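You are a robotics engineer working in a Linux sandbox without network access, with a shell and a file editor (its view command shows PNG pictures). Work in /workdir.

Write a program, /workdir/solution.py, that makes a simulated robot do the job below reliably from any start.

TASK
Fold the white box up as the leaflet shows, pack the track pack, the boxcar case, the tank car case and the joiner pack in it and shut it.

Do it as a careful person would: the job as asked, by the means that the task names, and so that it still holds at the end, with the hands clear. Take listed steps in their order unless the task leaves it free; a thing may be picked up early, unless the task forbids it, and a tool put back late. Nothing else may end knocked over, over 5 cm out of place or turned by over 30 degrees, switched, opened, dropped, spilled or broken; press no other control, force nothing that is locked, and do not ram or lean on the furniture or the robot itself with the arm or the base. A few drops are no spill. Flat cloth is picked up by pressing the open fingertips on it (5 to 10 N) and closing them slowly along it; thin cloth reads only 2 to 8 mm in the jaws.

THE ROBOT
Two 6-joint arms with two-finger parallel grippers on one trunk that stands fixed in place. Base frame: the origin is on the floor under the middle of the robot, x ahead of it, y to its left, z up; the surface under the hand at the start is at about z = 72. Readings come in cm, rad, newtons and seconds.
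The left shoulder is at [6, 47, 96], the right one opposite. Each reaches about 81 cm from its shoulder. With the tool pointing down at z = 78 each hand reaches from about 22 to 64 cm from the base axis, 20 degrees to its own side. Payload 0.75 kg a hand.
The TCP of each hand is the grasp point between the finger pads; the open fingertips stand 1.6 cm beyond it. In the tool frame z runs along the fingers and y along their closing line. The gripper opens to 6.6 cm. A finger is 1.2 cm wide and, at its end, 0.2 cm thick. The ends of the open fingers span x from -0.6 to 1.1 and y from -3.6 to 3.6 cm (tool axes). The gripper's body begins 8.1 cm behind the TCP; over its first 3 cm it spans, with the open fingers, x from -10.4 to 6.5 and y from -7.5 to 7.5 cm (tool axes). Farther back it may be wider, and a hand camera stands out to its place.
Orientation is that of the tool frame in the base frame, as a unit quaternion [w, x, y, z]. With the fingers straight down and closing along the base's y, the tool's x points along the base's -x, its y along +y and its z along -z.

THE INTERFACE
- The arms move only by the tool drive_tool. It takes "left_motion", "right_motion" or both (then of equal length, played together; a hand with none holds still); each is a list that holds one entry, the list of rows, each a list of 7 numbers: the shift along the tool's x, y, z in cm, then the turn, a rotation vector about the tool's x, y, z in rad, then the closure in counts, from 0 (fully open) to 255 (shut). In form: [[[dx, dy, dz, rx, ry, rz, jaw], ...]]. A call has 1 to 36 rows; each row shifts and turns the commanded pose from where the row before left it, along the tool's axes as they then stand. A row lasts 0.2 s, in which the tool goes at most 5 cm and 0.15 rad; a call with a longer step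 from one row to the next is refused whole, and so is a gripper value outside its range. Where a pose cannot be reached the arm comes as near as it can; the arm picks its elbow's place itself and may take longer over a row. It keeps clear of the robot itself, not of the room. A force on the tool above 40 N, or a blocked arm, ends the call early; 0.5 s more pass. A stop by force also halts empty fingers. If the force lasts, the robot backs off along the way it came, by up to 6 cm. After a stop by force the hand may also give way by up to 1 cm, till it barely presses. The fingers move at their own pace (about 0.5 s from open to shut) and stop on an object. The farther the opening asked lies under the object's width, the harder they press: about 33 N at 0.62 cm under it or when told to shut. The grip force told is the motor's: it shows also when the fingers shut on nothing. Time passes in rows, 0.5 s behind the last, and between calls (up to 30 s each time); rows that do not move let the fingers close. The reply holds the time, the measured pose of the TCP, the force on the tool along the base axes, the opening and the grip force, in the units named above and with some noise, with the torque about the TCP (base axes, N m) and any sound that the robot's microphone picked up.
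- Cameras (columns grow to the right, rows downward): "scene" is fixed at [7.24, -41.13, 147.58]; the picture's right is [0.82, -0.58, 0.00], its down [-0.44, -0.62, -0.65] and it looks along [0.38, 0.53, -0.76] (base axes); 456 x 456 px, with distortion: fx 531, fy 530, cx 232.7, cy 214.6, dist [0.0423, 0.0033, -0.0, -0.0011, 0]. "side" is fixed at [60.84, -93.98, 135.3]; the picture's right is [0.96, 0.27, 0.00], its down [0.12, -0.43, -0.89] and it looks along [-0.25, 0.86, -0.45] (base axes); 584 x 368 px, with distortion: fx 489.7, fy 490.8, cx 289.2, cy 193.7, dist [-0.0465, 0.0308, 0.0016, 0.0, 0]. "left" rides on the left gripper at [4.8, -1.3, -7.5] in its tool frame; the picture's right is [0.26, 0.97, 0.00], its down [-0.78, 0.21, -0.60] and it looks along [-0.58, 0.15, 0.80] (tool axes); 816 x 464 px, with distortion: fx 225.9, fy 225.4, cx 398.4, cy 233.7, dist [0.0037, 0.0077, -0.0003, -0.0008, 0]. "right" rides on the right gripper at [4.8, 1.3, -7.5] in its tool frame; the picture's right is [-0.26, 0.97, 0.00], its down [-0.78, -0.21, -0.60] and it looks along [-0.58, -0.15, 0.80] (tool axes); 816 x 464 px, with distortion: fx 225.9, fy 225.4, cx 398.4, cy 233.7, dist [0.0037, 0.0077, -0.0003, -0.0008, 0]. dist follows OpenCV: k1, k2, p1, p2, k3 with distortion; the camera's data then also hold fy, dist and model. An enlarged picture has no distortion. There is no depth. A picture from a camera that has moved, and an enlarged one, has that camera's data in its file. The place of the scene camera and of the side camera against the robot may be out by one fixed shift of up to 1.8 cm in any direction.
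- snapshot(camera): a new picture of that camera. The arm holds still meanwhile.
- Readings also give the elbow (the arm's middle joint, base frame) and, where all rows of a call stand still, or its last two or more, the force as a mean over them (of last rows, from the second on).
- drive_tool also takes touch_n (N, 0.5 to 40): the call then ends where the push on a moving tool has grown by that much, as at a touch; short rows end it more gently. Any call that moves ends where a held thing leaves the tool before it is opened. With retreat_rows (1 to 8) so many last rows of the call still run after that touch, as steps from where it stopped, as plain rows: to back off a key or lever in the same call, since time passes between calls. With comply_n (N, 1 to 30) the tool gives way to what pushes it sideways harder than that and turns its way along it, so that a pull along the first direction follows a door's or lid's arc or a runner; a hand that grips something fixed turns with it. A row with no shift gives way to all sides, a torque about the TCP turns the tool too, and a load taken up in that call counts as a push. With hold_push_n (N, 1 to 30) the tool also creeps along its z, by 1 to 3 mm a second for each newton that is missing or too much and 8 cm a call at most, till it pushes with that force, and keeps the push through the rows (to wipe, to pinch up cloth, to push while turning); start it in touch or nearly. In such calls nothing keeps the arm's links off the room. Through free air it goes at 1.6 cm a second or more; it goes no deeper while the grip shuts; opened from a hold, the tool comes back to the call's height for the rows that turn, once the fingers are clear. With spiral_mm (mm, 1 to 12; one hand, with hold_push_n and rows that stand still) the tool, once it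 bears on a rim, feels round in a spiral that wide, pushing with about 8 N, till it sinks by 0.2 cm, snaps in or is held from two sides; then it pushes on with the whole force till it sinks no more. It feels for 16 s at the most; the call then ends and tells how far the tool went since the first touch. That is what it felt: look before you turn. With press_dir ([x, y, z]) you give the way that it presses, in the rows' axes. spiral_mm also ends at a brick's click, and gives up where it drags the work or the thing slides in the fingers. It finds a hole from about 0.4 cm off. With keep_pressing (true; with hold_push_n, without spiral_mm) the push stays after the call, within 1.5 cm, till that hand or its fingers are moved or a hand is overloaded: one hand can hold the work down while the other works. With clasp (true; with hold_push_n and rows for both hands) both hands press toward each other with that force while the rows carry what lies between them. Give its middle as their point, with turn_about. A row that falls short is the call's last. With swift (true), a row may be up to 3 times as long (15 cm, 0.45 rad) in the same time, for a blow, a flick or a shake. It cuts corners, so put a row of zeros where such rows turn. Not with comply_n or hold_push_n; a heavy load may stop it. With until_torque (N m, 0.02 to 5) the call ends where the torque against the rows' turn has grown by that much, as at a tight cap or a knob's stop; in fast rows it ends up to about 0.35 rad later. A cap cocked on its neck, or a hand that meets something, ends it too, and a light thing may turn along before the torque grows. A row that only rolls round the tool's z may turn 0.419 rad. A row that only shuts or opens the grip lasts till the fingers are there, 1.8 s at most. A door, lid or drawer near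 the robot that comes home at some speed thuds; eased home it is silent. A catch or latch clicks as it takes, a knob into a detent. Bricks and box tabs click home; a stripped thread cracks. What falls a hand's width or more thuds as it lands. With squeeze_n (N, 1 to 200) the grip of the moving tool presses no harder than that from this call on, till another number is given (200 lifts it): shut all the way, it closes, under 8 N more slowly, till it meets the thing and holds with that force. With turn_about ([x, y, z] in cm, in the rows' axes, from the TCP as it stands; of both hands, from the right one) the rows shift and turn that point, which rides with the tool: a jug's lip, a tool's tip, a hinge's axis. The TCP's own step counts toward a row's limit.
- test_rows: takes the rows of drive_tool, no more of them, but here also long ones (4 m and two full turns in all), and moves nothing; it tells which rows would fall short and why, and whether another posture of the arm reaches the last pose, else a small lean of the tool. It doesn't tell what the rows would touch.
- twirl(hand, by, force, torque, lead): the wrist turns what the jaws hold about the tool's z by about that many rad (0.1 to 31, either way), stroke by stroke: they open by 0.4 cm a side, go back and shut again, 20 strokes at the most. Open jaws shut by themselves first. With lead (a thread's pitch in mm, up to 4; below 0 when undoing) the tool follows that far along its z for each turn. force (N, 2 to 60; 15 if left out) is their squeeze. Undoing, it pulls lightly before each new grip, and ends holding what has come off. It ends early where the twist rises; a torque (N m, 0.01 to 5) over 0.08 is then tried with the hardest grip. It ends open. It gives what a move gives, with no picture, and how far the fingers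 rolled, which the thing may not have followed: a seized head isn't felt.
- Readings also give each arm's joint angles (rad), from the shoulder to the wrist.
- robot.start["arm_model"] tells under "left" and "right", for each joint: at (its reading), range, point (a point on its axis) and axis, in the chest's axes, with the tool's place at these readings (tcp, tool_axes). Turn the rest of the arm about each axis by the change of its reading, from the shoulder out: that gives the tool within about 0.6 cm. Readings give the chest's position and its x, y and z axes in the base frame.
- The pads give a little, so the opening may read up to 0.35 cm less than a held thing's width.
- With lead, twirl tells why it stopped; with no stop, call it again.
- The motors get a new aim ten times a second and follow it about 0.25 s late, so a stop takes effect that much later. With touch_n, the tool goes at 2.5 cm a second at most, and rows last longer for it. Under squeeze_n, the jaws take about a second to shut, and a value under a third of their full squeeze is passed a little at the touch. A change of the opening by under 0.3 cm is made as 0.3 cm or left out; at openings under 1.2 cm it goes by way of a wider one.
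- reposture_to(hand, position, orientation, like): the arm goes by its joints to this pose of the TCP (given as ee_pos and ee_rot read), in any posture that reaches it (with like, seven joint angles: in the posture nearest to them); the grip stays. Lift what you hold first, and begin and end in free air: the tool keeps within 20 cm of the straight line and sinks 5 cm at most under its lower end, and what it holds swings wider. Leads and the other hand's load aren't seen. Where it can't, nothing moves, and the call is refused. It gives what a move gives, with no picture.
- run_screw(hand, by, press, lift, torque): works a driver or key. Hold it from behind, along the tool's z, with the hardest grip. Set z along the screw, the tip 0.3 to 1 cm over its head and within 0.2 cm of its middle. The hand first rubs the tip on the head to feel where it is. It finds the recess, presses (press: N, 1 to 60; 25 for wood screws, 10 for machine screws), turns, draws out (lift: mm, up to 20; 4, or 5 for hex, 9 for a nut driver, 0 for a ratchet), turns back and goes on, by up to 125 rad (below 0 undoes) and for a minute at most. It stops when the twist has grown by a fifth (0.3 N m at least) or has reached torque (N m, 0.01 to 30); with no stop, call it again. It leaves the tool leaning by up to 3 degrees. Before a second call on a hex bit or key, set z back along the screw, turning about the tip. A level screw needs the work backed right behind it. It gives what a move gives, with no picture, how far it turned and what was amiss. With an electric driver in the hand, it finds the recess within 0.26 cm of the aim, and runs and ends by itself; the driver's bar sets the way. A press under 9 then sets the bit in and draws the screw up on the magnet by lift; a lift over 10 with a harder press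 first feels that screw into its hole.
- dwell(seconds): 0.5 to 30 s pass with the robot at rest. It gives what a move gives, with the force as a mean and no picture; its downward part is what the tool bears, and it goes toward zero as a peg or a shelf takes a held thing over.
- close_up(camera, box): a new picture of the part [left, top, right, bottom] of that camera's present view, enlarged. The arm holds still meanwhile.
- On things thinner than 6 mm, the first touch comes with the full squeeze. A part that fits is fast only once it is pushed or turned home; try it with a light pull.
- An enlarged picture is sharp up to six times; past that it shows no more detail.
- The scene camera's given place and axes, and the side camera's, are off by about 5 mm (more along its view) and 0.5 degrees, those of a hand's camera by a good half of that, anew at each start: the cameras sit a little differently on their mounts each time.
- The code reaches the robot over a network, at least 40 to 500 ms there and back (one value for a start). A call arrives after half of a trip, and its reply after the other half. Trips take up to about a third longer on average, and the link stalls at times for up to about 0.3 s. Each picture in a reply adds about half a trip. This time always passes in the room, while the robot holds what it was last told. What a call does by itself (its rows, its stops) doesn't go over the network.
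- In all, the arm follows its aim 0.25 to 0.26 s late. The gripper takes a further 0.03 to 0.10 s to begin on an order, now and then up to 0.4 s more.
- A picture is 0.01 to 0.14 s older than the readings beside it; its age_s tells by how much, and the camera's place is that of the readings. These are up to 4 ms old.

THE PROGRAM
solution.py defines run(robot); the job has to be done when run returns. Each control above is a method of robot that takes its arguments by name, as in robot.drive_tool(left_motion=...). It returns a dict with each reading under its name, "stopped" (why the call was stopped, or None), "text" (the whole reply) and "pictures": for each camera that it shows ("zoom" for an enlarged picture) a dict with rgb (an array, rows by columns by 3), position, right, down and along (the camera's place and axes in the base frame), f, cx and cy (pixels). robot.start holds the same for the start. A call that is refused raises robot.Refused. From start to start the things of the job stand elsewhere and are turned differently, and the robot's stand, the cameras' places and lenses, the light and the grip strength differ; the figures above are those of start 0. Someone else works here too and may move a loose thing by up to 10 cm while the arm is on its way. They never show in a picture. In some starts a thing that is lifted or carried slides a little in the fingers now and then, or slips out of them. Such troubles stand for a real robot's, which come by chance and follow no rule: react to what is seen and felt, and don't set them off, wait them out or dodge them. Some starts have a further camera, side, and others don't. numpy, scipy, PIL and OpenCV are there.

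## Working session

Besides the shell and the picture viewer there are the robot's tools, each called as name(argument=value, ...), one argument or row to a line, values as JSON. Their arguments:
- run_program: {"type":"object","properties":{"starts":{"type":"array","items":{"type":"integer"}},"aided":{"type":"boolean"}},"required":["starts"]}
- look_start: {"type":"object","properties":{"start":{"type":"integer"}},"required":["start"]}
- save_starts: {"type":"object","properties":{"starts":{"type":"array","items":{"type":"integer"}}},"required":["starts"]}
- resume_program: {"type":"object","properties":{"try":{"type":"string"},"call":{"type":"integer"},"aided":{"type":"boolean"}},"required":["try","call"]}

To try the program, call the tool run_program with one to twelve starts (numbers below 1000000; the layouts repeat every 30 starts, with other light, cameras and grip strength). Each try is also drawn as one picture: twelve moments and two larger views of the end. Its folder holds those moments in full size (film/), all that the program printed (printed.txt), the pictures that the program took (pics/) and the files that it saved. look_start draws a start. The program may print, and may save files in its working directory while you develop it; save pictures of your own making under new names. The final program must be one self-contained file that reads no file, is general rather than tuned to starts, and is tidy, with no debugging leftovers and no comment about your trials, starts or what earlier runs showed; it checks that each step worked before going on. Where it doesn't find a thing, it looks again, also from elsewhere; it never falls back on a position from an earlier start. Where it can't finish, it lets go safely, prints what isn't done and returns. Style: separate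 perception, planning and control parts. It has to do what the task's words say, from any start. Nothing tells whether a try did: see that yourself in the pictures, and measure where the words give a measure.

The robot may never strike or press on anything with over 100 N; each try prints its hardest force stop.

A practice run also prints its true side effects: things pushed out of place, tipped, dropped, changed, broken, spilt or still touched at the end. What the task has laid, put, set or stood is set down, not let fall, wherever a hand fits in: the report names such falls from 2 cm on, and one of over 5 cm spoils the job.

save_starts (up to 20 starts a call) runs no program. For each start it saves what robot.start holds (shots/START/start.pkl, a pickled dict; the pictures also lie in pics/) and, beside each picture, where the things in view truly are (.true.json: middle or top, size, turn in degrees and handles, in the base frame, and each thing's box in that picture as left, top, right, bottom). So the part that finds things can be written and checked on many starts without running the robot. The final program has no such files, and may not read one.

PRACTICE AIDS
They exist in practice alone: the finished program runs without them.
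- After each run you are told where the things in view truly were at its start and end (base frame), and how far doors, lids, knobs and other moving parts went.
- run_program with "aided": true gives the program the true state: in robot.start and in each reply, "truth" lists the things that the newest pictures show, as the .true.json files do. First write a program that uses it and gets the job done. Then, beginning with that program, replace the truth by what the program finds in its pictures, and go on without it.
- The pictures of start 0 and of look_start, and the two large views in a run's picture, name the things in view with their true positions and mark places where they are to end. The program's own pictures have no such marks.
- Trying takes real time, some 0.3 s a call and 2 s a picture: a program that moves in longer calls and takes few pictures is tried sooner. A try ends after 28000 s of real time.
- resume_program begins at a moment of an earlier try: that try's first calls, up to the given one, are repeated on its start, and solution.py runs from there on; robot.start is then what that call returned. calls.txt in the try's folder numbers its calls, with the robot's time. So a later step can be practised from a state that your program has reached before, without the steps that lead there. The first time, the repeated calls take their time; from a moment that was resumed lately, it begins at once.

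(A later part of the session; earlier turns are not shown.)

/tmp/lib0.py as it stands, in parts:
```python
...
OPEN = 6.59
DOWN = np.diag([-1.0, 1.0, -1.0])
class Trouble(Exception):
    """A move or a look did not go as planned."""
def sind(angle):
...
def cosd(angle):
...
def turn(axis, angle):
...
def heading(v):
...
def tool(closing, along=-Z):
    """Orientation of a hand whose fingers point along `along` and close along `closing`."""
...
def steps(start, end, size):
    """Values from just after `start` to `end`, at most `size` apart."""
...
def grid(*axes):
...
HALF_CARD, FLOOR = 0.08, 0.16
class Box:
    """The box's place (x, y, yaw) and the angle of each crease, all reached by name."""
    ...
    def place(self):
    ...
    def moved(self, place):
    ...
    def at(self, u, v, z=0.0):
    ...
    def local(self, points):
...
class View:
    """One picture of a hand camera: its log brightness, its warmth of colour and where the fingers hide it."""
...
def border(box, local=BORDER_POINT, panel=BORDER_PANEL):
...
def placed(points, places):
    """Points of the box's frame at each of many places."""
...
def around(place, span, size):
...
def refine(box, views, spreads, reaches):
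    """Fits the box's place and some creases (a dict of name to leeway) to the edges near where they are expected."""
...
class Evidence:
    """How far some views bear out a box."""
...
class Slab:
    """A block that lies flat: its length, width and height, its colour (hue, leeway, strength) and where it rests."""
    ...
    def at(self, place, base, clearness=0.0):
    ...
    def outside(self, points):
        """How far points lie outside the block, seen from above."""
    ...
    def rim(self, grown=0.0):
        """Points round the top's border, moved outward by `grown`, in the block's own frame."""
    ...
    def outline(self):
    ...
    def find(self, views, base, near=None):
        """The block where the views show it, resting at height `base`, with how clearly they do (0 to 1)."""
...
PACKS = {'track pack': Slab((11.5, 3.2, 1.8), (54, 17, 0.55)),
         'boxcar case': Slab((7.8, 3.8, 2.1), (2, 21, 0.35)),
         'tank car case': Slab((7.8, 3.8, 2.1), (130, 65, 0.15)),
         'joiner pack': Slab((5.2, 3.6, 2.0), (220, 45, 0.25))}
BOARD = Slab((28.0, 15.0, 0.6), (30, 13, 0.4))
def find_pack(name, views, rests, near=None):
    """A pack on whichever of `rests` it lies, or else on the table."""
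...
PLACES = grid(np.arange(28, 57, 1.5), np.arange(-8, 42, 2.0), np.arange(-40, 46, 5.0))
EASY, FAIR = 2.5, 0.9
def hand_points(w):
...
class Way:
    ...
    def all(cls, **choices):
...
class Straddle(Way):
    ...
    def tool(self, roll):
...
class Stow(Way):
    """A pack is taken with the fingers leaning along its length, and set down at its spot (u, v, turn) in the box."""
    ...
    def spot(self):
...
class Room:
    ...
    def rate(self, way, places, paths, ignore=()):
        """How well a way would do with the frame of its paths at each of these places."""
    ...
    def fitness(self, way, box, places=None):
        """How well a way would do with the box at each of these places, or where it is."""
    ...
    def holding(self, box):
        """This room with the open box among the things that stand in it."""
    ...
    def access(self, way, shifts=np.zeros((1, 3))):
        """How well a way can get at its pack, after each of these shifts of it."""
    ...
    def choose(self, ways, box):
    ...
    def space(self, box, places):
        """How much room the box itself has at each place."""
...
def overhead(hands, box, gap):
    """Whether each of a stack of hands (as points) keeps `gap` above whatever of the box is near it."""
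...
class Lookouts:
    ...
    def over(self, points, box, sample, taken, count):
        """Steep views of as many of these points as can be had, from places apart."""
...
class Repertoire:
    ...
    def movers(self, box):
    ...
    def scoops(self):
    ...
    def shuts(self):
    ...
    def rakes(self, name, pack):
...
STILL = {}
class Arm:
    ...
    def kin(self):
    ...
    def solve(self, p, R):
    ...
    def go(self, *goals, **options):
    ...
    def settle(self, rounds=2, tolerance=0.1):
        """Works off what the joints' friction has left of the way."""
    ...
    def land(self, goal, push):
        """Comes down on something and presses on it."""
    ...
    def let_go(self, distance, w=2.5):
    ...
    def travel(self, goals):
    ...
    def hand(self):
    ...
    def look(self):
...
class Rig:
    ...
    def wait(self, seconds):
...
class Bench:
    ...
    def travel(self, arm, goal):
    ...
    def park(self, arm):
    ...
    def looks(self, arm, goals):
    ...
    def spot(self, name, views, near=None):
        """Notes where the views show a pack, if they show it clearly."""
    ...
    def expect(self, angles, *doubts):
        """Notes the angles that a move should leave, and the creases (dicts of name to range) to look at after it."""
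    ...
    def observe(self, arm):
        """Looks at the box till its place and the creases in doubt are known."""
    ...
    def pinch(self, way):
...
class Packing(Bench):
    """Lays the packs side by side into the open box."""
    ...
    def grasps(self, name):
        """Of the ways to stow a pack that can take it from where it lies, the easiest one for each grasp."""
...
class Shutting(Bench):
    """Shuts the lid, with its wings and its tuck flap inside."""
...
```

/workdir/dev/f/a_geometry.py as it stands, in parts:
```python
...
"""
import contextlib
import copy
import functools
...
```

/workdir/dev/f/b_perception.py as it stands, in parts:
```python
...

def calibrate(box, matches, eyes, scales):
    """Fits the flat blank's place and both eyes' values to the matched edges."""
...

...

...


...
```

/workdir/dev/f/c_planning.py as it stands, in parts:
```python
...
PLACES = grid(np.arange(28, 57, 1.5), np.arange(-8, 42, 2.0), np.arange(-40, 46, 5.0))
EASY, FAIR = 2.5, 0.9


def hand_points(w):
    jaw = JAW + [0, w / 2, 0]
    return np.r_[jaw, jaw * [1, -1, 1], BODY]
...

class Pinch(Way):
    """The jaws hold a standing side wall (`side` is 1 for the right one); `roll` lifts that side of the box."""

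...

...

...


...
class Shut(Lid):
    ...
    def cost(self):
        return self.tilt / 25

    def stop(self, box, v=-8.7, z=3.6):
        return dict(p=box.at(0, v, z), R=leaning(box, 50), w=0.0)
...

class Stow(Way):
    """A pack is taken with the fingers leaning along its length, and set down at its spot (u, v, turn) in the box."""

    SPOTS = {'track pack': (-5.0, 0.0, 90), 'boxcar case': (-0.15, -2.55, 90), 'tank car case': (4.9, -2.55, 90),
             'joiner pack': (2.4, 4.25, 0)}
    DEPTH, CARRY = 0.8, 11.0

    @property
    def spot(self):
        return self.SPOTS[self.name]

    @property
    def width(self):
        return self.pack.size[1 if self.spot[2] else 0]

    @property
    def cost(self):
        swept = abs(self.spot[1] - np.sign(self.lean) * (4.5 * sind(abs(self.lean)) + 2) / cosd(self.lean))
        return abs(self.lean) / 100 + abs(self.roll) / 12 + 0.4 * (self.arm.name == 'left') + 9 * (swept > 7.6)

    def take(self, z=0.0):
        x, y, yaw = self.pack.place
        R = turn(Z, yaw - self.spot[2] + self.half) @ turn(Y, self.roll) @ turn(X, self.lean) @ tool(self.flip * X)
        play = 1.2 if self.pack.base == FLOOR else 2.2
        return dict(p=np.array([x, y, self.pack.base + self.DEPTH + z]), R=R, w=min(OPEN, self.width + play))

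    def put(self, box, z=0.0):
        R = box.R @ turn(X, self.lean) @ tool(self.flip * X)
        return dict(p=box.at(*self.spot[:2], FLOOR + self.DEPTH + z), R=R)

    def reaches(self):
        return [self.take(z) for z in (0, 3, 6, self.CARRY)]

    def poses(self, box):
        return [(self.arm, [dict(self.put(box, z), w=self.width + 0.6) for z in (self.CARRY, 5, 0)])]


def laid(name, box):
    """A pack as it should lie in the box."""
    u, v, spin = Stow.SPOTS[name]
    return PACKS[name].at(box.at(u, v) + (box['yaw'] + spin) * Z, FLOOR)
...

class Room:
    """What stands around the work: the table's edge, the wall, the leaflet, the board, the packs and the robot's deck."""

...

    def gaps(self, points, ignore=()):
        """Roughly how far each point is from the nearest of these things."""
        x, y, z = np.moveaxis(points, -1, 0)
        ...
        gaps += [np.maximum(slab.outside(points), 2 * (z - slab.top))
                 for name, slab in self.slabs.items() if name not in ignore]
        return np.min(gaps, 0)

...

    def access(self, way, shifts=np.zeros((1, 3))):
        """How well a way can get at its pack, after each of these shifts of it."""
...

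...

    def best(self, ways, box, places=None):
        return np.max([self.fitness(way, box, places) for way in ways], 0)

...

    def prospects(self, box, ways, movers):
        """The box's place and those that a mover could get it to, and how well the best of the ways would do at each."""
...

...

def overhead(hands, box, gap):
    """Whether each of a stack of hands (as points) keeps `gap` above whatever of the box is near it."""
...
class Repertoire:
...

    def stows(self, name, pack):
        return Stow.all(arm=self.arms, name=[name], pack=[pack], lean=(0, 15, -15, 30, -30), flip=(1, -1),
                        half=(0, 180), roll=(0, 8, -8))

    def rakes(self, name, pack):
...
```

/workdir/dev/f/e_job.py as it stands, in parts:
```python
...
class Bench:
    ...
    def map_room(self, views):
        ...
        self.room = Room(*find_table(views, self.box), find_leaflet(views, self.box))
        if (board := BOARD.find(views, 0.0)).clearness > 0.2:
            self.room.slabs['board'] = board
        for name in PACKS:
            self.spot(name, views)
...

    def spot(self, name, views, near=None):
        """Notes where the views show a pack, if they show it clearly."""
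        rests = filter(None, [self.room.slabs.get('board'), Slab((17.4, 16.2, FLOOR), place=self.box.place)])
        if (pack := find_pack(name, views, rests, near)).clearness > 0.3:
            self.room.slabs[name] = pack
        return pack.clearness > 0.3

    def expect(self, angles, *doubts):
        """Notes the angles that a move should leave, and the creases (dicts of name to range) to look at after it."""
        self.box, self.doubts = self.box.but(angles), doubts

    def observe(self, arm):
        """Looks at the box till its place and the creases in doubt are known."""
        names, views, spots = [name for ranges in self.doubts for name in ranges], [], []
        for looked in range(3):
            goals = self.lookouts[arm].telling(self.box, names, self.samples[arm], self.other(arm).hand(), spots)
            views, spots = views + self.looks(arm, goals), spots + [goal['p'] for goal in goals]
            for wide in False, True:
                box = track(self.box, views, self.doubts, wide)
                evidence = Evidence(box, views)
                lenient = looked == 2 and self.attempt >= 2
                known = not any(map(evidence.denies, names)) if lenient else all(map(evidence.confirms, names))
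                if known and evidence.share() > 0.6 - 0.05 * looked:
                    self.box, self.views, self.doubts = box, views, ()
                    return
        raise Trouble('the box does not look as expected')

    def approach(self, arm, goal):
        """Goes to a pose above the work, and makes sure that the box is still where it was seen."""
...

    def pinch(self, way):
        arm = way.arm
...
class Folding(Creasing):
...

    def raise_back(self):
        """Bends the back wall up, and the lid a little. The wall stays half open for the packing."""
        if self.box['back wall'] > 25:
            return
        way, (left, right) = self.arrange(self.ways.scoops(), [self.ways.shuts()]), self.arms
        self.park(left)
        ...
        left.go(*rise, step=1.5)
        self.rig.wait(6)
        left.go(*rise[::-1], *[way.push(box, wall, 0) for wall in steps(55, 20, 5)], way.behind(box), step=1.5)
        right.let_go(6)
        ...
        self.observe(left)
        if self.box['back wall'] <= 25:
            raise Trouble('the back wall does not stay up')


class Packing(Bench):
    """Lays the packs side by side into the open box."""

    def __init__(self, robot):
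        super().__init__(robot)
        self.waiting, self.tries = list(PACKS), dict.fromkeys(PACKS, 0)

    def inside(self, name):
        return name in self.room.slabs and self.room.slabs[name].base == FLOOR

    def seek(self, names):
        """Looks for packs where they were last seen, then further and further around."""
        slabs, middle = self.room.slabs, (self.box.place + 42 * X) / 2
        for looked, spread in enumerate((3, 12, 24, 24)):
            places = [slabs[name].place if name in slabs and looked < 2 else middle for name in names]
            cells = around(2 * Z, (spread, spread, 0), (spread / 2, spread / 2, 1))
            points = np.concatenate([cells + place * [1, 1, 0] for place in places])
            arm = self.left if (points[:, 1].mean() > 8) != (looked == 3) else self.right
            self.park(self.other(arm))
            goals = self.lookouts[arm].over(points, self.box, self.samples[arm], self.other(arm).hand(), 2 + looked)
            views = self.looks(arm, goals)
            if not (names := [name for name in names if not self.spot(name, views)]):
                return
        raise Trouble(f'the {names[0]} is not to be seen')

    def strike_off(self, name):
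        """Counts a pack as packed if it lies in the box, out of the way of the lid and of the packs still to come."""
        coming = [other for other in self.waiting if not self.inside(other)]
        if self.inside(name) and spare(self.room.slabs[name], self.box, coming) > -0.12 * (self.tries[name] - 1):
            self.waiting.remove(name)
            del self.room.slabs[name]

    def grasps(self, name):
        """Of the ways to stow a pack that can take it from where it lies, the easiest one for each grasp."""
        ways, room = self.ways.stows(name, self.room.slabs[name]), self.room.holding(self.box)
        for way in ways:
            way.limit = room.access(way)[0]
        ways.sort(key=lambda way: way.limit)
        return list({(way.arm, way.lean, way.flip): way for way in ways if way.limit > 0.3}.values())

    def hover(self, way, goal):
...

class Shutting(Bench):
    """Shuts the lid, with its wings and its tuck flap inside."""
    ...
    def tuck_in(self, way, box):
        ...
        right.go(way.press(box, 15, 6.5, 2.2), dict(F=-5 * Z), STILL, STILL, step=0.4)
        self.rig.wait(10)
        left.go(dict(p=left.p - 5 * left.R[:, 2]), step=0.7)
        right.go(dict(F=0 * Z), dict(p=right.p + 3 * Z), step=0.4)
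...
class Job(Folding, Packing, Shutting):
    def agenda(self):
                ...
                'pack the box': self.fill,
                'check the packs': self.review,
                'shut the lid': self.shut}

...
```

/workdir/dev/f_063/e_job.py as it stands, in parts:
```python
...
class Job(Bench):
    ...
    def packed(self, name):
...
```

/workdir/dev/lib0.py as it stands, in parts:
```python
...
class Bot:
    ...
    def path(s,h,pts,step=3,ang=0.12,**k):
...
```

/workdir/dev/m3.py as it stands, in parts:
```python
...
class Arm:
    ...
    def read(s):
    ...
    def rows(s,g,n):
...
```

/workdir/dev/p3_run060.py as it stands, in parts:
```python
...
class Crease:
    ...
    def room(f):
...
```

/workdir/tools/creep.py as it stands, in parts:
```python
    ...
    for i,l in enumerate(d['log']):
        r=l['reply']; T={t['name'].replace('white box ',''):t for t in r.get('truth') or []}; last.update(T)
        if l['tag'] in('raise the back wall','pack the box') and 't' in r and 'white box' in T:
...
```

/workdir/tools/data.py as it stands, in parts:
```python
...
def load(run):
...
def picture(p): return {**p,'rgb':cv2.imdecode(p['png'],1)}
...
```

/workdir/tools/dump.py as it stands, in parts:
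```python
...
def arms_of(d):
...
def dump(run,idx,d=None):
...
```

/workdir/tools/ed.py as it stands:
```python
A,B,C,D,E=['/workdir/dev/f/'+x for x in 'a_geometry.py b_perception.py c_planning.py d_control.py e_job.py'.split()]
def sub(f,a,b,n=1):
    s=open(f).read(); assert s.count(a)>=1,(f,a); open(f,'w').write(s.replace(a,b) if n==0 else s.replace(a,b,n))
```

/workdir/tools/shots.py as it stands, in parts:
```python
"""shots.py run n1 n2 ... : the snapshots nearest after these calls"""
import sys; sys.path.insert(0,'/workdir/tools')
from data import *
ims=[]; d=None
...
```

```bash
cd /workdir; grep -v "^ *APP" runs/064_start38/diag.txt | cut -c1-170 | head -12; grep -n "shift\|TROUBLE" runs/064_start38/diag.txt | cut -c1-150 | head -12; python3 - <<'E'
import sys; sys.path.insert(0,'/workdir/tools')
from data import *
d=load('064_start38'); last=None
for i,l in enumerate(d['log']):
    T={t['name'].replace('white box ',''):t for t in l['reply'].get('truth') or []}
    if i==5: print([k for k in T])
    if 'joiner pack' in T and 'white box' in T:
        c=(T['joiner pack']['centre'],T['joiner pack']['yaw'],T['joiner pack']['tilt'])
        if last is None or np.abs(np.array(c[0])-last[0]).max()>0.5: print(i+1,c,T['white box']['centre'],T['white box']['yaw']); last=c
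E
python3 tools/shots.py 064_start38 5 8 11
```

```text
#0 t0 == find the box 
#60 t251 survey [ 41.55   6.57 -11.65] [ 41.2   6.9 -11. ] edge 22.1 wall 74.0 [61.8 22.5  1.5] {'boar': [48.9, -18.3, -20.5], 'trac': [45.6, -17.0, 70.9], 'boxc': [58.7,
#60 t251 == raise the right side wall 
#60 t251 shift [ 41.55   6.57 -11.65] [ 40.    20.   -11.65]
#75 t323 obs 0 l 2 cpu2  x 40.3(+0.1) y 18.9(+0.1) yaw -9.6(-0.4)  
#82 t348 obs 1 l 2 cpu2  x 40.3(+0.0) y 18.9(+0.1) yaw -9.6(-0.4)  
#83 t357 app looked again
#96 t382 lift rs l 0 1 True
#101 t398 obs 2 l 2 cpu1  x 40.3(+0.1) y 18.9(+0.1) yaw -10.6(+0.5) rs 0.8(+0.3)  
#108 t422 obs 3 l 2 cpu1  x 40.3(+0.1) y 18.9(+0.1) yaw -10.6(+0.5)  
#109 t430 app looked again
#122 t454 lift rs l 0 1 True
4:#60 t251 shift [ 41.55   6.57 -11.65] [ 40.    20.   -11.65]
37:#320 t1003 shift [ 41.7   17.21 -11.11] [40. 26. -5.]
47:#396 t1252 shift [40.78 27.03 -5.99] [ 38.5  24.  -20. ]
56:#467 t1476 shift [ 36.64  21.9  -17.99] [34. 16.  0.]
62:#548 t1726 TROUBLE Trouble('the box does not look as expected') ['fold_front:1967', 'observe:2289', 'observe:2278', 'observe:1692']
1 ([38.9, -14.2, 73.8], 64.0, 1) [41.2, 6.9, 72.1] -11.0
['white box', 'track pack', 'inside', 'boxcar case', 'tank car case', 'joiner pack', 'lid', 'back wall', 'left lid wing', 'packing board', 'left back ear', 'inner wall', 'wall top', 'lid flap', 'right lid wing', 'right back ear']
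70 ([38.0, -1.0, 73.8], 51.0, 1) [39.9, 18.9, 72.1] -10.0
283 ([38.5, -1.6, 73.8], 51.0, 1) [40.2, 17.9, 72.1] -8.0
333 ([39.1, 6.9, 73.8], 45.0, 1) [39.5, 25.5, 72.1] -5.0
334 ([39.2, 7.5, 73.8], 45.0, 1) [39.3, 26.0, 72.1] -4.0
360 ([39.1, 8.1, 73.8], 45.0, 1) [39.6, 26.9, 72.1] -4.0
411 ([33.0, 2.6, 73.8], 64.0, 1) [38.1, 24.2, 72.1] -17.0
413 ([32.3, 2.2, 73.7], 65.0, 1) [37.7, 24.0, 72.3] -18.0
440 ([31.5, 0.6, 73.7], 68.0, 1) [36.5, 22.6, 72.1] -17.0
482 ([34.2, -5.2, 73.8], 76.0, 1) [33.3, 16.6, 72.3] -1.0
497 ([34.4, -5.7, 75.7], 75.0, 17) [33.0, 16.2, 75.0] 0.0
499 ([34.4, -5.5, 74.9], 76.0, 10) [32.7, 16.3, 75.8] 1.0
502 ([34.8, -4.7, 73.9], 75.0, 3) [32.6, 16.8, 75.9] 3.0
505 ([34.8, -10.1, 73.7], 87.0, 1) [33.8, 12.7, 72.3] -1.0
```

View /workdir/pics/t.png

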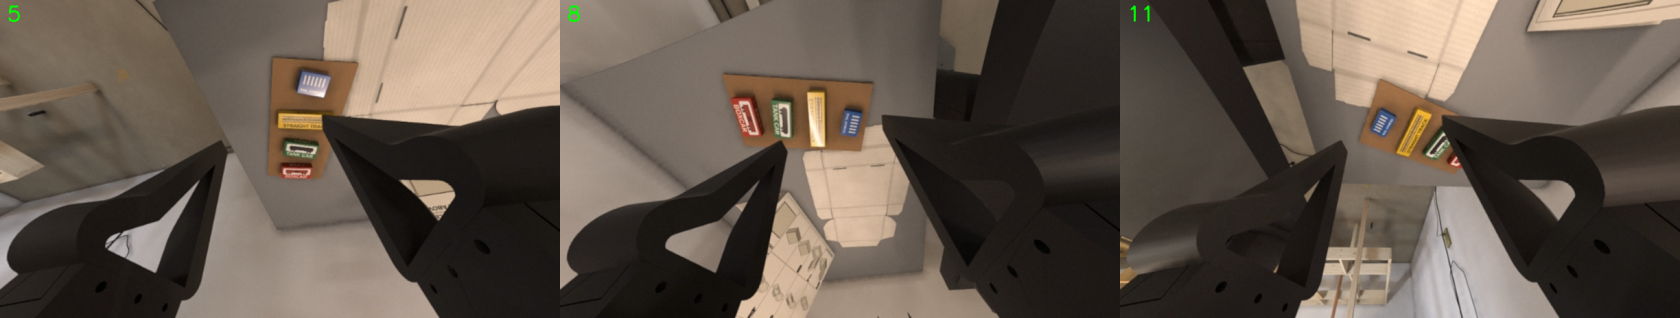

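```bash
cd /workdir; cp -r dev/f dev/f_064
python3 - <<'E'
import sys; sys.path.insert(0,'/workdir/tools')
from ed import *
s=open(C).read()
# ---- Hold
sub(C,'''class Pinch(Way):''','''class Hold(Way):
    """The open fingertips press on the board's margin, while the blank is drawn out from under the board."""

    def pose(self, z=0.0):
        frame = Box(*self.board.place)
        return dict(p=frame.at(*self.point, self.board.top + z), R=frame.R @ tool(self.flip * X), w=OPEN)

    def reaches(self):
        return [self.pose(z) for z in (0, 6)]


class Pinch(Way):''')
# ---- Stow .. Rake
a=s.index('class Stow(Way):'); b=s.index('class Room:')
sub(C,s[a:b],'''class Stow(Way):
    """A pack is taken with the fingers leaning along its length, and set down at a spot (u, v) in the box."""

    DEPTH, CARRY = 0.8, 11.0

    @property
    def spin(self):
        return PLAN[self.name][2]

    @property
    def width(self):
        return self.pack.size[1 if self.spin else 0]

    @property
    def cost(self):
        swept = abs(self.spot[1] - np.sign(self.lean) * (4.5 * sind(abs(self.lean)) + 2) / cosd(self.lean))
        return abs(self.lean) / 100 + abs(self.roll) / 12 + 0.4 * (self.arm.name == 'left') + 9 * (swept > 7.6)

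    def take(self, z=0.0, pack=None):
        (x, y, yaw), base = (pack or self.pack).place, (pack or self.pack).base
        R = turn(Z, yaw - self.spin + self.half) @ turn(Y, self.roll) @ turn(X, self.lean) @ tool(self.flip * X)
        play = 1.0 if base == FLOOR else 2.2
        return dict(p=np.array([x, y, base + self.DEPTH + z]), R=R, w=min(OPEN, self.width + play))

    def put(self, box, z=0.0):
        return dict(p=box.at(*self.spot, FLOOR + self.DEPTH + z), R=box.R @ turn(X, self.lean) @ tool(self.flip * X))

    def laid(self, box):
        return self.pack.at(box.at(*self.spot) + (box['yaw'] + self.spin) * Z, FLOOR)

    def reaches(self):
        return [self.take(z) for z in (0, 3, 6, self.CARRY)]

    def poses(self, box):
        return [(self.arm, [dict(self.put(box, z), w=self.width + 0.6) for z in (self.CARRY, 5, 0)])]


class Rake(Way):
    """The fingertips press on a pack's top to draw it to where it is easier to take."""

    @property
    def cost(self):
        return self.tilt / 100

    def pose(self, z=0.0):
        p = np.r_[self.pack.place[:2], self.pack.top + z]
        return dict(p=p, R=turn(Z, heading(p - self.arm.kin.shoulder)) @ turn(Y, -self.tilt) @ DOWN, w=1.0)

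    def reaches(self):
        return [self.pose(z) for z in (0.5, 5)]


def footprint(pack, box):
    """The middle and the half size of the upright rectangle round a pack, in the box's frame."""
    points = box.local(pack.outline())[:, :2]
    return (points.max(0) + points.min(0)) / 2, np.ptp(points, axis=0) / 2


def leeway(middle, half):
    """How far such a rectangle keeps from where the wings, the tuck flap and the back ears need room."""
    return (np.array([8.2, 7.7]) - half - np.abs(middle - [0, 0.3])).min(-1)


def layout(packed, box):
    """Spots for the packs that are not in the box yet, near to the planned ones, and the least gap that they leave."""
    names = [name for name in PACKS if name not in packed]
    planned = np.array([PLAN[name][:2] for name in names]).reshape(-1, 2)
    halves = [PACKS[name].size[[1, 0] if PLAN[name][2] else [0, 1]] / 2 for name in names]
    spots, chance = planned, np.random.default_rng(0)
    for spread in 5, 3, 1.5, 0.8, 0.4, 0.2, 0.1:
        tries = np.r_[[spots], spots + spread * chance.normal(size=(20000, *spots.shape))]
        others, gaps = [footprint(pack, box) for pack in packed.values()], [np.full(len(tries), EASY)]
        for middle, half in zip(np.swapaxes(tries, 0, 1), halves):
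            gaps += [leeway(middle, half), *((np.abs(middle - m) - half - h).max(-1) for m, h in others)]
            others.append((middle, half))
        strain = np.maximum(1.1 - np.array(gaps), 0)
        best = np.argmin((strain ** 2).sum(0) + 0.02 * np.linalg.norm(tries - planned, axis=2).sum(1))
        spots = tries[best]
    return dict(zip(names, spots)), np.array(gaps)[:, best].min()


''')
sub(C,'''EASY, FAIR = 2.5, 0.9
''','''EASY, FAIR = 2.5, 0.9
# Where the packs are meant to lie in the box: u, v and turn.
PLAN = {'track pack': (-5.0, 0.0, 90), 'boxcar case': (-0.15, -2.35, 90), 'tank car case': (4.9, -2.35, 90),
        'joiner pack': (2.4, 4.5, 0)}
''')
sub(C,'''                 for name, slab in self.slabs.items() if name not in ignore]''','''                 for name, slab in self.slabs.items() if name not in ignore and slab.base != FLOOR]''')
sub(C,'''    def gaps(self, points, ignore=()):
        """Roughly how far each point is from the nearest of these things."""''','''    def packed(self):
        return {name: slab for name, slab in self.slabs.items() if slab.base == FLOOR}

    def gaps(self, points, ignore=()):
        """Roughly how far each point is from the nearest of these things, but for the packs in the box."""''')
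s=open(C).read(); a=s.index('    def access(self'); b=s.index('    def best(self')
sub(C,s[a:b],'''    def access(self, way, moves=np.zeros((1, 3))):
        """How well a way can get at its pack, after each of these shifts and turns of it."""
        middle = way.pack.place * [1, 1, 0]
        goals = [{**goal, 'p': goal['p'] - middle} for goal in way.reaches()]
        return self.rate(way, middle + moves, [(way.arm, goals)], ['board', way.name, 'box' * (way.pack.base == FLOOR)])

    def finger_room(self, way, box):
        """How far the open fingers keep from the walls and from the other packs, as they take a pack in the box."""
        goal = way.take()
        points = goal['p'] + hand_points(goal['w']) @ goal['R'].T
        points = points[points[:, 2] < 5.3]
        gaps = [pack.outside(points[points[:, 2] < pack.top]).min()
                for name, pack in self.packed().items() if name != way.name]
        return min([leeway(box.local(points)[:, :2], 0).min() + 0.6, *gaps])

    def gains(self, stows, moves):
        """How well the best of the stows could take its pack after each move, less a little for the move's length."""
        ratings = np.max([self.access(stow, moves) for stow in stows], 0, initial=-1)
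        return np.minimum(ratings, 1.5) - np.linalg.norm(moves[:, :2], axis=1) / 40

    def relaying(self, grasps, stows):
        """How well a pack can be laid elsewhere for one of the stows to take it, by which grasp, and the pack there."""
        name, pack = grasps[0].name, grasps[0].pack
        places = grid(np.arange(22, 64, 1.5), np.arange(-24, 26, 1.5), [0])
        places = around(pack.place[2] * Z, (0, 0, 180), (1, 1, 22.5))[:, None] + places
        places = places.reshape(-1, 3)
        rims = placed(pack.rim()[::3], places) * [1, 1, 0]
        beside = self.slabs['board'].outside(rims)
        on_board = beside.max(1) < -0.8
        on_table = (beside.min(1) > 1.5) & (rims[..., 0].min(1) > self.edge + 2)
        fine = np.flatnonzero((on_board | on_table) & (self.gaps(rims, [name, 'board']).min(1) > 2))
        gains = self.gains(stows, places[fine] - pack.place)
        fine, gains = fine[gains > 0], gains[gains > 0]
        if not len(fine):
            return 0.0, None, None
        merit = np.minimum(gains, [self.access(grasp, places[fine] - pack.place) for grasp in grasps])
        way, best = np.unravel_index((merit + 0.1 * gains).argmax(), merit.shape)
        return merit[way, best], grasps[way], pack.at(places[fine[best]], BOARD.top * on_board[fine[best]])

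    def raking(self, rakes, stows):
        """How well a pack can be drawn to where one of the stows takes it, by which rake, and the pack there."""
        name, pack, shifts = rakes[0].name, rakes[0].pack, around(0, (15, 15, 0), (1.5, 1.5, 1))
        lengths, ends = np.linalg.norm(shifts, axis=1), pack.place * [1, 1, 0] + shifts
        none, ignore = lengths.argmin(), [name, 'board'] if pack.base > 0 else [name]
        start, *later = (self.gaps(pack.outline() * [1, 1, 0] + t * shifts[:, None], ignore).min(1)
                         for t in np.linspace(0, 1, 7))
        footing = -self.slabs['board'].outside(ends) - 2 if pack.base > 0 else ends[:, 0] - self.edge - 6
        free = (np.min(later, 0) > np.minimum(start, 0.6) - 0.1) & (footing > min(0, footing[none])) & (lengths > 2.5)
        reaches = np.array([self.access(way, shifts) for way in rakes])
        reaches, gains = np.minimum(reaches, reaches[:, none, None]), self.gains(stows, shifts)
        merit = np.where(free, np.minimum(gains, 2 * reaches), 0)
        way, best = np.unravel_index((merit + 0.1 * gains * (merit > 0)).argmax(), merit.shape)
        return merit[way, best], rakes[way], pack.at(pack.place + shifts[best], pack.base)

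    def hold(self, ways, box):
        """Of the ways to hold the board, an easy one far from the box."""
        ratings = [min(1, self.rate(way, np.zeros((1, 3)), [(way.arm, way.reaches())], ['board'])[0]) for way in ways]
        distances = [np.linalg.norm(border(box) - way.pose()['p'], axis=1).min() for way in ways]
        if max(ratings) < 0:
            raise Trouble('no hand can hold the board')
        return ways[np.argmax(np.multiply(ratings, distances))]

''')
s=open(C).read(); a=s.index('    def prospects(self'); b=s.index('def overhead(')
sub(C,s[a:b],'''    def standing(self, ways, box):
        """How well the best of the ways does with the box where it is."""
        return min(self.best(ways, box), self.space(box, box.place[None])[0] + 1)

    def prospects(self, box, ways, movers, places):
        """Those of the places where one of the ways would do, and how well, counting the move to each of them."""
        if isinstance(movers[0], Drag):
            places = np.unique(places * [1, 1, 0] + box['yaw'] * Z, axis=0)
        ratings = self.best(ways, box, places)
        places, ratings = places[ratings > 0], ratings[ratings > 0]
        reaches = [np.minimum(self.fitness(way, box), self.fitness(way, box, places)) for way in movers]
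        cramp = max(0, 1.5 - self.space(box, box.place[None])[0])
        spaces = [self.space(box, places + (box.place - places) * t) + cramp * t + 0.4 * (t > 0)
                  for t in (0, 0.25, 0.5, 0.75)]
        return places, np.min([ratings, 2 * np.max(reaches, 0), *spaces], 0)

    def site(self, box, ways, movers, wishes=(), near=None, staying=0.4):
        """Where the box should be for one of the ways, and if it can be for the wishes too."""
        places, ratings = self.prospects(box, ways, movers, PLACES)
        if len(places) and ratings.max() < 1.5:
            finer = [around(place, (1, 1.5, 2.5), (0.5, 0.5, 2.5)) for place in places[np.argsort(-ratings)[:6]]]
            places, ratings = self.prospects(box, ways, movers, np.concatenate([places, *finer]))
        places, ratings = np.r_[[box.place], places], np.r_[self.standing(ways, box), ratings]
        if ratings.max() <= 0:
            raise Trouble('there is no room for the next step')
        distances = np.linalg.norm((places - (box.place if near is None else near)) * [1, 1, 0.3], axis=1)
        merit = np.minimum(ratings, 2) - distances / 40
        merit[0] += staying * min(1, 1.5 * ratings[0])
        for wish in filter(None, wishes):
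            merit += 0.4 * (ratings > 1.2) * (self.best(wish, box, places) > FAIR)
        return places[np.argmax(np.where(ratings > 0, merit, -np.inf))]


''')
sub(C,'''        return self.tilt / 25

    def stop''','''        return self.tilt / 40

    def stop''')
sub(C,'''    def stows(self, name, pack):
        return Stow.all(arm=self.arms, name=[name], pack=[pack], lean=(0, 15, -15, 30, -30), flip=(1, -1),
                        half=(0, 180), roll=(0, 8, -8))
''','''    def holds(self, arm, board):
        return Hold.all(arm=[arm], board=[board], point=grid(np.arange(-9, 10, 1.5), (-6.2, 6.2)), flip=(1, -1))

    def stows(self, name, pack, spot):
        return Stow.all(arm=self.arms, name=[name], pack=[pack], spot=[spot], lean=(0, 15, -15, 30, -30),
                        flip=(1, -1), half=(0, 180), roll=(0, 8, -8))
''')
E
python3 - <<'E'
import sys,glob,os; sys.path.insert(0,'/workdir/tools')
from dump import *
for p in sorted(glob.glob('/workdir/runs/064_*')):
    run=os.path.basename(p); d=load(run)
    idx=[i for i,l in enumerate(d['log']) if l['tag']=='shut the lid' and l['name']=='dwell']
    if idx: dump(run,[idx[0]],d)
E
```

```text
064_start32 box [29.58 14.33  0.55]
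1007 r r9 [-0.21 -7.46  4.43] lean 1 15 F [1. 2. 4.] w 6.54 0.4   
064_start37 box [40.47  3.44 -3.84]
916 r r9 [-0.62 -7.29  4.44] lean -1 14 F [1. 0. 4.] w 6.52 0.4   
064_start51 box [29.24  8.34 -5.2 ]
1027 r r9 [-0.72 -7.33  4.51] lean -1 15 F [1. 2. 3.] w 6.55 0.2   
```

```bash
cd /workdir; python3 - <<'E'
import sys; sys.path.insert(0,'/workdir/tools')
from ed import *
s=open(E).read()
sub(E,'''        if (board := BOARD.find(views, 0.0)).clearness > 0.2:
            self.room.slabs['board'] = board
        for name in PACKS:''','''        self.room.slabs['board'] = BOARD.find(views, 0.0)
        for name in PACKS:''')
a=s.index('    def spot(self'); b=s.index('    def expect(self')
sub(E,s[a:b],'''    def spot(self, name, views, near=None):
        """Notes where the views show the board or a pack, if they show it clearly."""
        rests = self.room.slabs['board'], Slab((18.2, 16.9, FLOOR), place=self.box.place)
        slab = find_pack(name, views, rests, near) if name in PACKS else BOARD.find(views, 0.0)
        if slab.clearness > 0.3:
            self.room.slabs[name] = slab
        return slab.clearness > 0.3

    def seek(self, names, views=()):
        """Finds things in the views, or else looks where they were last seen, then further and further around."""
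        slabs, middle = self.room.slabs, (self.box.place + 42 * X) / 2
        for looked, spread in enumerate((3, 12, 24, 24, 0)):
            if not (names := [name for name in names if not (views and self.spot(name, views))]):
                return
            if not spread:
                raise Trouble(f'the {names[0]} is not to be seen')
            places = [slabs[name].place if name in slabs and looked < 2 else middle for name in names]
            cells = around(2 * Z, (spread, spread, 0), (spread / 2, spread / 2, 1))
            points = np.concatenate([cells + place * [1, 1, 0] for place in places])
            arm = self.left if (points[:, 1].mean() > 8) != (looked == 3) else self.right
            self.park(self.other(arm))
            goals = self.lookouts[arm].over(points, self.box, self.samples[arm], self.other(arm).hand(), 2 + looked)
            views = self.looks(arm, goals)

''')
a=s.index('    def approach(self'); b=s.index('    def pinch(self')
sub(E,s[a:b],'''    def confirm(self, arm, observer):
        """Makes sure, by a glance of one hand or else by a good look, that the box is still where it was seen."""
        seen = self.box
        if not in_place(seen, arm.look()):
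            self.observe(observer)
            if np.abs((self.box.place - seen.place) * [1, 1, 0.3]).max() > 0.6:
                raise Trouble('the box is no longer where it was')

    def approach(self, arm, goal):
        self.travel(arm, goal)
        self.confirm(arm, arm)
        if np.linalg.norm(arm.p - goal['p']) > 0.1:
            self.travel(arm, goal)

    def arrange(self, ways, wishes=(), near=None):
        """Moves the box, if need be, to where one of the ways is easy. Gives the best way."""
        for moves in range(4):
            choosy = self.attempt >= 2 and not moves
            if near is None and not choosy and self.room.standing(ways, self.box) > FAIR / (1 + 2 * moves):
                break
            place = self.room.site(self.box, ways, self.ways.movers(self.box), wishes, near, 0.1 if choosy else 0.4)
            if np.allclose(place, self.box.place):
                break
            self.shift(place)
            near = None
        return self.room.choose(ways, self.box)

    def shift(self, place):
        start, ends = self.box, np.array([self.box.place, place])
        way = max(self.ways.movers(start), key=lambda way: self.room.fitness(way, start, ends).min())
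        path = [start.moved(ends[0] + (ends[1] - ends[0]) * t) for t in steps(0, 1, 0.25)]
        gap = min(self.room.slabs['board'].outside(border(box)).min() for box in [start, *path])
        self.park(self.other(way.arm))
        if isinstance(way, Drag):
            self.drag(way, path, gap < 0.2)
        else:
            self.pinch(way)
            self.box = path[-1]
            way.arm.go(*[way.pose(box, 3.4) for box in path], STILL, STILL, step=1.5, swing=0.06)
            way.arm.settle()
            way.arm.let_go(4.5)
        self.observe(way.arm)
        if gap < 1:
            self.seek(['board'], self.views if gap > 0.2 else ())
            self.seek([name for name in PACKS if name not in self.room.packed()])

    def drag(self, way, path, pinned):
        """Drags the flat blank. If the board lies on it, the other hand holds the board."""
        arm, other = way.arm, self.other(way.arm)
        self.approach(arm, way.pose(self.box, 6))
        arm.land(way.pose(self.box), 10)
        if pinned:
            hold = self.room.hold(self.ways.holds(other, self.room.slabs['board']), self.box)
            self.travel(other, hold.pose(6))
            other.land(hold.pose(), 14)
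        self.box = path[-1]
        arm.go(*map(way.pose, path), STILL, step=1.2)
        arm.go(dict(way.pose(self.box, 2), F=0 * Z))
        if pinned:
            other.go(dict(F=0 * Z), hold.pose(6))
            self.park(other)

''')
sub(E,'''        if self.box['back wall'] > 25:
            return
        way, (left, right) = self.arrange(self.ways.scoops(), [self.ways.shuts()]), self.arms''','''        if self.is_raised():
            return
        way, (left, right) = self.arrange(self.ways.scoops(), [self.ways.shuts()]), self.arms''')
sub(E,'''        if self.box['back wall'] <= 25:
            raise''','''        if not self.is_raised():
            raise''')
sub(E,'''    def raise_back(self):''','''    def is_raised(self):
        """Whether the lid stands steeply enough not to weigh the empty box over."""
        return self.box['back wall'] + self.box['lid'] > 41 - 2 * self.attempt

    def raise_back(self):''')
sub(E,'''        self.rig.wait(6)
''','''        self.rig.wait(10)
''')
s=open(E).read(); a=s.index('class Packing(Bench):'); b=s.index('class Shutting(Bench):')
sub(E,s[a:b],'''class Packing(Bench):
    """Lays the packs side by side into the open box."""

    def __init__(self, robot):
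        super().__init__(robot)
        self.tries, self.spots = dict.fromkeys(PACKS, 0), {name: spot[:2] for name, spot in PLAN.items()}

    def grasps(self, name):
        """Of the ways to stow a pack that can take it from where it lies, the easiest one for each grasp."""
        ways, room = self.ways.stows(name, self.room.slabs[name], self.spots[name]), self.room.holding(self.box)
        for way in ways:
            way.limit = room.access(way)[0]
            if way.pack.base == FLOOR:
                way.limit = min(way.limit, 3 * room.finger_room(way, self.box))
        ways.sort(key=lambda way: way.limit)
        return list({(way.arm, way.lean, way.flip): way for way in ways if way.limit > 0.3}.values())

    def puts(self, name):
        """The ways in which a pack is easy to set down in the box, wherever it lies."""
        ways = [way for way in self.ways.stows(name, self.room.slabs[name], self.spots[name]) if not way.roll]
        for way in ways:
            way.limit = self.room.fitness(way, self.box)
        return [way for way in ways if way.limit > 0.5]

    def hover(self, way, goal):
        """Goes to a pose above a pack, and takes the pack's place from there."""
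        self.park(self.other(way.arm))
        self.travel(way.arm, goal)
        before = way.pack.place
        if not self.spot(way.name, [way.arm.look()], before):
            raise Trouble(f'the {way.name} is no longer where it was')
        way.pack = self.room.slabs[way.name]
        if np.abs((way.pack.place - before) * [1, 1, 0.15]).max() > 1.5:
            raise Trouble(f'the {way.name} has moved')

    def rake(self, way, end):
        self.hover(way, dict(way.pose(5), w=OPEN))
        way.arm.land(way.pose(), 8)
        self.room.slabs[way.name] = end
        way.arm.go(dict(p=way.arm.p + (end.place - way.pack.place) * [1, 1, 0]), STILL, step=1)
        way.arm.go(dict(F=0 * Z), dict(p=way.arm.p + 3 * Z))

    @staticmethod
    def holds(way):
        return np.abs(way.arm.width + 0.15 - way.pack.size).min() < 0.5

    def bring(self, way, put):
        """Carries the pack in the jaws up, across and down to a little above where it is to go."""
        arm, high = way.arm, dict(p=np.r_[way.arm.p[:2], way.CARRY + 1])
        for goals in [high, dict(q=arm.solve(put['p'] + way.CARRY * Z, put['R']))], [dict(p=put['p'] + 7 * Z)]:
            if not self.holds(way):
                raise Trouble(f'the {way.name} is not in the jaws')
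            arm.go(*goals, STILL, step=2.5)
        arm.settle()

    @staticmethod
    def set_down(arm, put):
        arm.go(dict(p=put['p'] + 0.6 * Z), STILL, step=1.2)
        arm.settle()
        arm.go(dict(p=put['p'] - 0.1 * Z), STILL, step=0.4)
        arm.go(*[dict(w=arm.width + play) for play in (0, 0.35, 0.7)], STILL)
        arm.go(dict(p=put['p'] - 3 * put['R'][:, 2]), dict(p=put['p'] - 3 * put['R'][:, 2] + 6 * Z), STILL, step=2)

    def carry(self, way, end):
        """Takes a pack and sets it down to lie as `end`. After any trouble on the way, it is put back."""
        arm, put = way.arm, way.put(self.box) if end.base == FLOOR else way.take(0, end)
        self.hover(way, way.take(6))
        for z in 2.5, 0.3:
            arm.go(way.take(z), STILL, step=1.2)
            arm.settle()
        arm.go(way.take(), dict(w=0), STILL, STILL, squeeze_n=22)
        try:
            arm.go(dict(p=arm.p + 1.5 * Z), STILL)
            self.bring(way, put)
            if end.base == FLOOR:
                self.confirm(arm, self.other(arm))
            self.set_down(arm, put)
        except Trouble:
            if arm.w == 0 and self.holds(way):
                self.bring(way, way.take())
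                self.set_down(arm, way.take())
            raise
        self.room.slabs[way.name] = end

    def stow(self, way):
        self.carry(way, way.laid(self.box))
        view = way.arm.look()
        self.observe(way.arm)
        self.views.append(view)

    def options(self, name):
        """The ways to get on with a pack, the more roundabout ones later, each with how well it would do."""
        pack, grasps, room = self.room.slabs[name], self.grasps(name), self.room.holding(self.box)
        for way in grasps:
            yield self.room.fitness(way, self.box), functools.partial(self.stow, way)
        if pack.base == FLOOR:
            return
        yield
        puts = self.puts(name)
        rating, way, end = room.raking(self.ways.rakes(name, pack), puts)

    def amiss(self):
        """The pack in the box that most needs to be laid anew, if any does."""
        packed = self.room.packed()
        self.spots, gap = layout(packed, self.box)
        needs = {}
        for name, pack in packed.items():
            middle, half = footprint(pack, self.box)
            stray = np.linalg.norm(middle - PLAN[name][:2]) + np.abs(half - footprint(PACKS[name], Box(0, 0, PLAN[name][2]))[1]).sum()
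            if (leeway(middle, half) < -0.1 or gap < 0.45 and stray > 0.7) and self.tries[name] < 4:
                needs[name] = stray
        return max(needs, key=needs.get, default=None)


''')
E
```

```text
(no output)
```

```bash
cd /workdir; python3 - <<'E'
import sys; sys.path.insert(0,'/workdir/tools')
from ed import *
s=open(E).read(); a=s.index('    def options(self, name):'); b=s.index('class Shutting(Bench):')
sub(E,s[a:b],'''    def options(self, name):
        """The ways to get on with a pack, the more roundabout ones later: their kind, their rating and the deed."""
        pack, grasps, room = self.room.slabs[name], self.grasps(name), self.room.holding(self.box)
        for way in sorted(grasps, key=lambda way: -self.room.fitness(way, self.box))[:1]:
            yield 'stow', self.room.fitness(way, self.box), functools.partial(self.stow, way)
        if pack.base == FLOOR:
            return
        puts, rakes = self.puts(name), self.ways.rakes(name, pack)
        if grasps and puts:
            rating, *move = room.relaying(grasps, puts)
            yield 'relay', rating, functools.partial(self.carry, *move)
        for share, stows in (0.8, puts), (0.4, self.ways.stows(name, pack, (0, 0))[::3]):
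            rating, *move = room.raking(rakes, stows)
            yield 'rake', share * rating, functools.partial(self.rake, *move)

    def advance(self, names):
        """Takes the first good option for these packs, or else the best. Tells if there was any."""
        options = []
        for name, (kind, rating, deed) in ((name, option) for name in names for option in self.options(name)):
            options.append((rating * 0.75 ** self.tries[name, kind], (name, kind), deed))
            if options[-1][0] > 0.7:
                break
        rating, key, deed = max(options, key=lambda option: option[0], default=(0, None, None))
        if rating > 0:
            self.tries[key] += 1
            deed()
        return rating > 0

    def correct(self):
        """Lays a pack anew that is in the way of the lid or of the packs still to come. Tells if there was one."""
        packed = self.room.packed()
        cramped = layout(packed, self.box)[1] < 0.5
        for name in sorted(packed, key=lambda name: -stray(name, packed[name], self.box)):
            amiss = leeway(*footprint(packed[name], self.box)) < -0.1
            if (amiss or cramped and stray(name, packed[name], self.box) > 0.8) and self.tries[name, 'stow'] < 4:
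                self.spots = layout({other: pack for other, pack in packed.items() if other != name}, self.box)[0]
                if self.advance([name]):
                    return True
        return False

    def fill(self):
        """Stows pack after pack, till all of them are seen to lie in the box."""
        if not self.room.packed():
            wishes = [self.grasps(name) for name in PACKS if name in self.room.slabs]
            self.arrange(self.ways.shuts(), wishes, self.box.place)
        for _ in range(20):
            self.seek(list(self.room.packed()), self.views)
            self.seek(self.room.unpacked())
            if self.correct():
                continue
            self.spots, gap = layout(self.room.packed(), self.box)
            if not self.spots:
                return
            if gap < 0:
                raise Trouble('there is no room left in the box')
            if not self.advance(list(self.spots)):
                raise Trouble('no hand can reach the packs')
        raise Trouble('the packs do not get into place')


''')
sub(E,"self.tries, self.spots = dict.fromkeys(PACKS, 0), {name: spot[:2] for name, spot in PLAN.items()}","self.tries, self.spots = collections.Counter(), {name: spot[:2] for name, spot in PLAN.items()}")
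sub(E,"self.seek([name for name in PACKS if name not in self.room.packed()])","self.seek(self.room.unpacked())")
sub(E,"""                'check the packs': self.review,
""","")
sub(A,"import contextlib\n","import collections\nimport contextlib\n")
sub(C,'''    def gaps(self, points''','''    def unpacked(self):
        return [name for name in PACKS if name not in self.packed()]

    def gaps(self, points''')
sub(C,'''def layout(packed, box):''','''def planned(name):
    """The rectangle that a pack is meant to take up."""
    *middle, spin = PLAN[name]
    return np.array(middle), PACKS[name].size[[1, 0] if spin else [0, 1]] / 2


def stray(name, pack, box):
    """How far a pack's rectangle differs from the planned one."""
    return np.abs(np.subtract(footprint(pack, box), planned(name))).sum()


def layout(packed, box):''')
sub(C,'''    planned = np.array([PLAN[name][:2] for name in names]).reshape(-1, 2)
    halves = [PACKS[name].size[[1, 0] if PLAN[name][2] else [0, 1]] / 2 for name in names]
    spots, chance = planned, np.random.default_rng(0)
''','''    middles, halves = np.array([planned(name) for name in names]).reshape(-1, 2, 2).swapaxes(0, 1)
    spots, chance = middles, np.random.default_rng(0)
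''')
sub(C,"np.linalg.norm(tries - planned, axis=2)","np.linalg.norm(tries - middles, axis=2)")
s=open(E).read(); a=s.index('    def confirm(self'); b=s.index('    def arrange(self')
sub(E,s[a:b],'''    def approach(self, arm, goal):
        """Goes to a pose above the work, and makes sure that the box is still where it was seen."""
        self.travel(arm, goal)
        seen = self.box
        if likeness(seen, arm.look()) > 0.5:
            return
        self.observe(arm)
        if np.abs((self.box.place - seen.place) * [1, 1, 0.3]).max() > 0.6:
            raise Trouble('the box is no longer where it was')
        self.travel(arm, goal)

''')
sub(E,'''            if end.base == FLOOR:
                self.confirm(arm, self.other(arm))
''','''            if end.base == FLOOR and likeness(self.box, arm.look()) < 0.4 - 0.1 * self.tries[way.name, 'stow']:
                raise Trouble('the box is no longer where it was')
''')
sub(B,'''def calibrate(box''','''def likeness(box, view):
    """The share of the box's edges that one view shows where they are expected, give or take a few millimetres."""
    fit = refine(box, [view], {}, (6, 3))
    return Evidence(fit, [view]).share() * (np.abs((fit.place - box.place) * [1, 1, 0.3]).max() < 0.7)


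def calibrate(box''')
E
cat > tools/app.py <<'E'
import sys,glob,os; sys.path.insert(0,'/workdir/tools')
from dump import *
rng=np.random.default_rng(0); rows=[]
for run in sys.argv[1:]:
    d=load(run); rig=arms_of(d)
    for a in d['app']:
        e=d['log'][a['n1']-1]; cam=e['args']['camera']; arm=getattr(rig,cam)
        w=[l['reply'] for l in d['log'][:a['n1']] if 't' in l['reply']][-1][cam+'_grip_width']
        v=View(picture(e['pics'][cam]),arm.eye,w); s=a['box']; box=Box(s['x'],s['y'],s['yaw'],s)
        fit=refine(box,[v],{},(6,3)); 
        off=[]
        for size in (1.0,1.5,3,8):
            ang=rng.uniform(0,6.3); b=box.moved(box.place+[size*np.cos(ang),size*np.sin(ang),rng.normal()*size]); off.append(likeness(b,v))
        rows.append([Evidence(box,[v]).share(),Evidence(fit,[v]).share(),np.abs((fit.place-box.place)*[1,1,.3]).max(),*off])
        if rows[-1][1]<0.5 or rows[-1][2]>0.6: print(run[-2:],a['n1'],e['tag'],cam,np.array(rows[-1][:3]),fit.place-box.place)
r=np.array(rows); print(len(r),'old pass',(r[:,0]>0.5).mean()); ok=r[:,1]*(r[:,2]<0.7)
for th in (0.2,0.3,0.35,0.4,0.5): print(th,'pass %.2f'%(ok>th).mean(),'false pass',(r[:,3:]>th).mean(0))
E
python3 tools/app.py 064_start32 064_start37 064_start46 064_start51 064_start59 | tail -40
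```

```text
32 254 fold the ears in left [0.38 0.38 0.03] [ 0.02 -0.01  0.09]
32 321 fold the ears in left [0.55 0.41 0.11] [ 0.09  0.05 -0.36]
32 583 fold the left wing left [0.49 0.5  0.32] [-0.06  0.1   1.05]
32 966 shut the lid right [0.39 0.49 0.12] [ 0.12  0.11 -0.21]
37 351 fold the ears in left [0.49 0.38 0.1 ] [-0.1 -0.   0. ]
37 394 fold the ears in left [0.43 0.43 0.25] [ 0.   -0.25 -0.65]
37 575 fold the left wing left [0.63 0.47 0.08] [-0.08 -0.01 -0.11]
37 877 shut the lid right [0.22 0.48 0.21] [ 0.04 -0.21  0.49]
46 248 fold the ears in left [0.56 0.42 0.06] [-0.05 -0.06  0.03]
46 327 fold the ears in left [0.29 0.48 0.12] [-0.01 -0.12  0.29]
51 171 raise the left side wall left [0.43 0.43 0.16] [ 0.05  0.16 -0.21]
210 old pass 0.7761904761904762
0.2 pass 1.00 false pass [0.3  0.14 0.01 0.02]
0.3 pass 1.00 false pass [0.27 0.06 0.   0.  ]
0.35 pass 1.00 false pass [0.23 0.03 0.   0.  ]
0.4 pass 0.99 false pass [0.2  0.01 0.   0.  ]
0.5 pass 0.93 false pass [0.11 0.   0.   0.  ]
```

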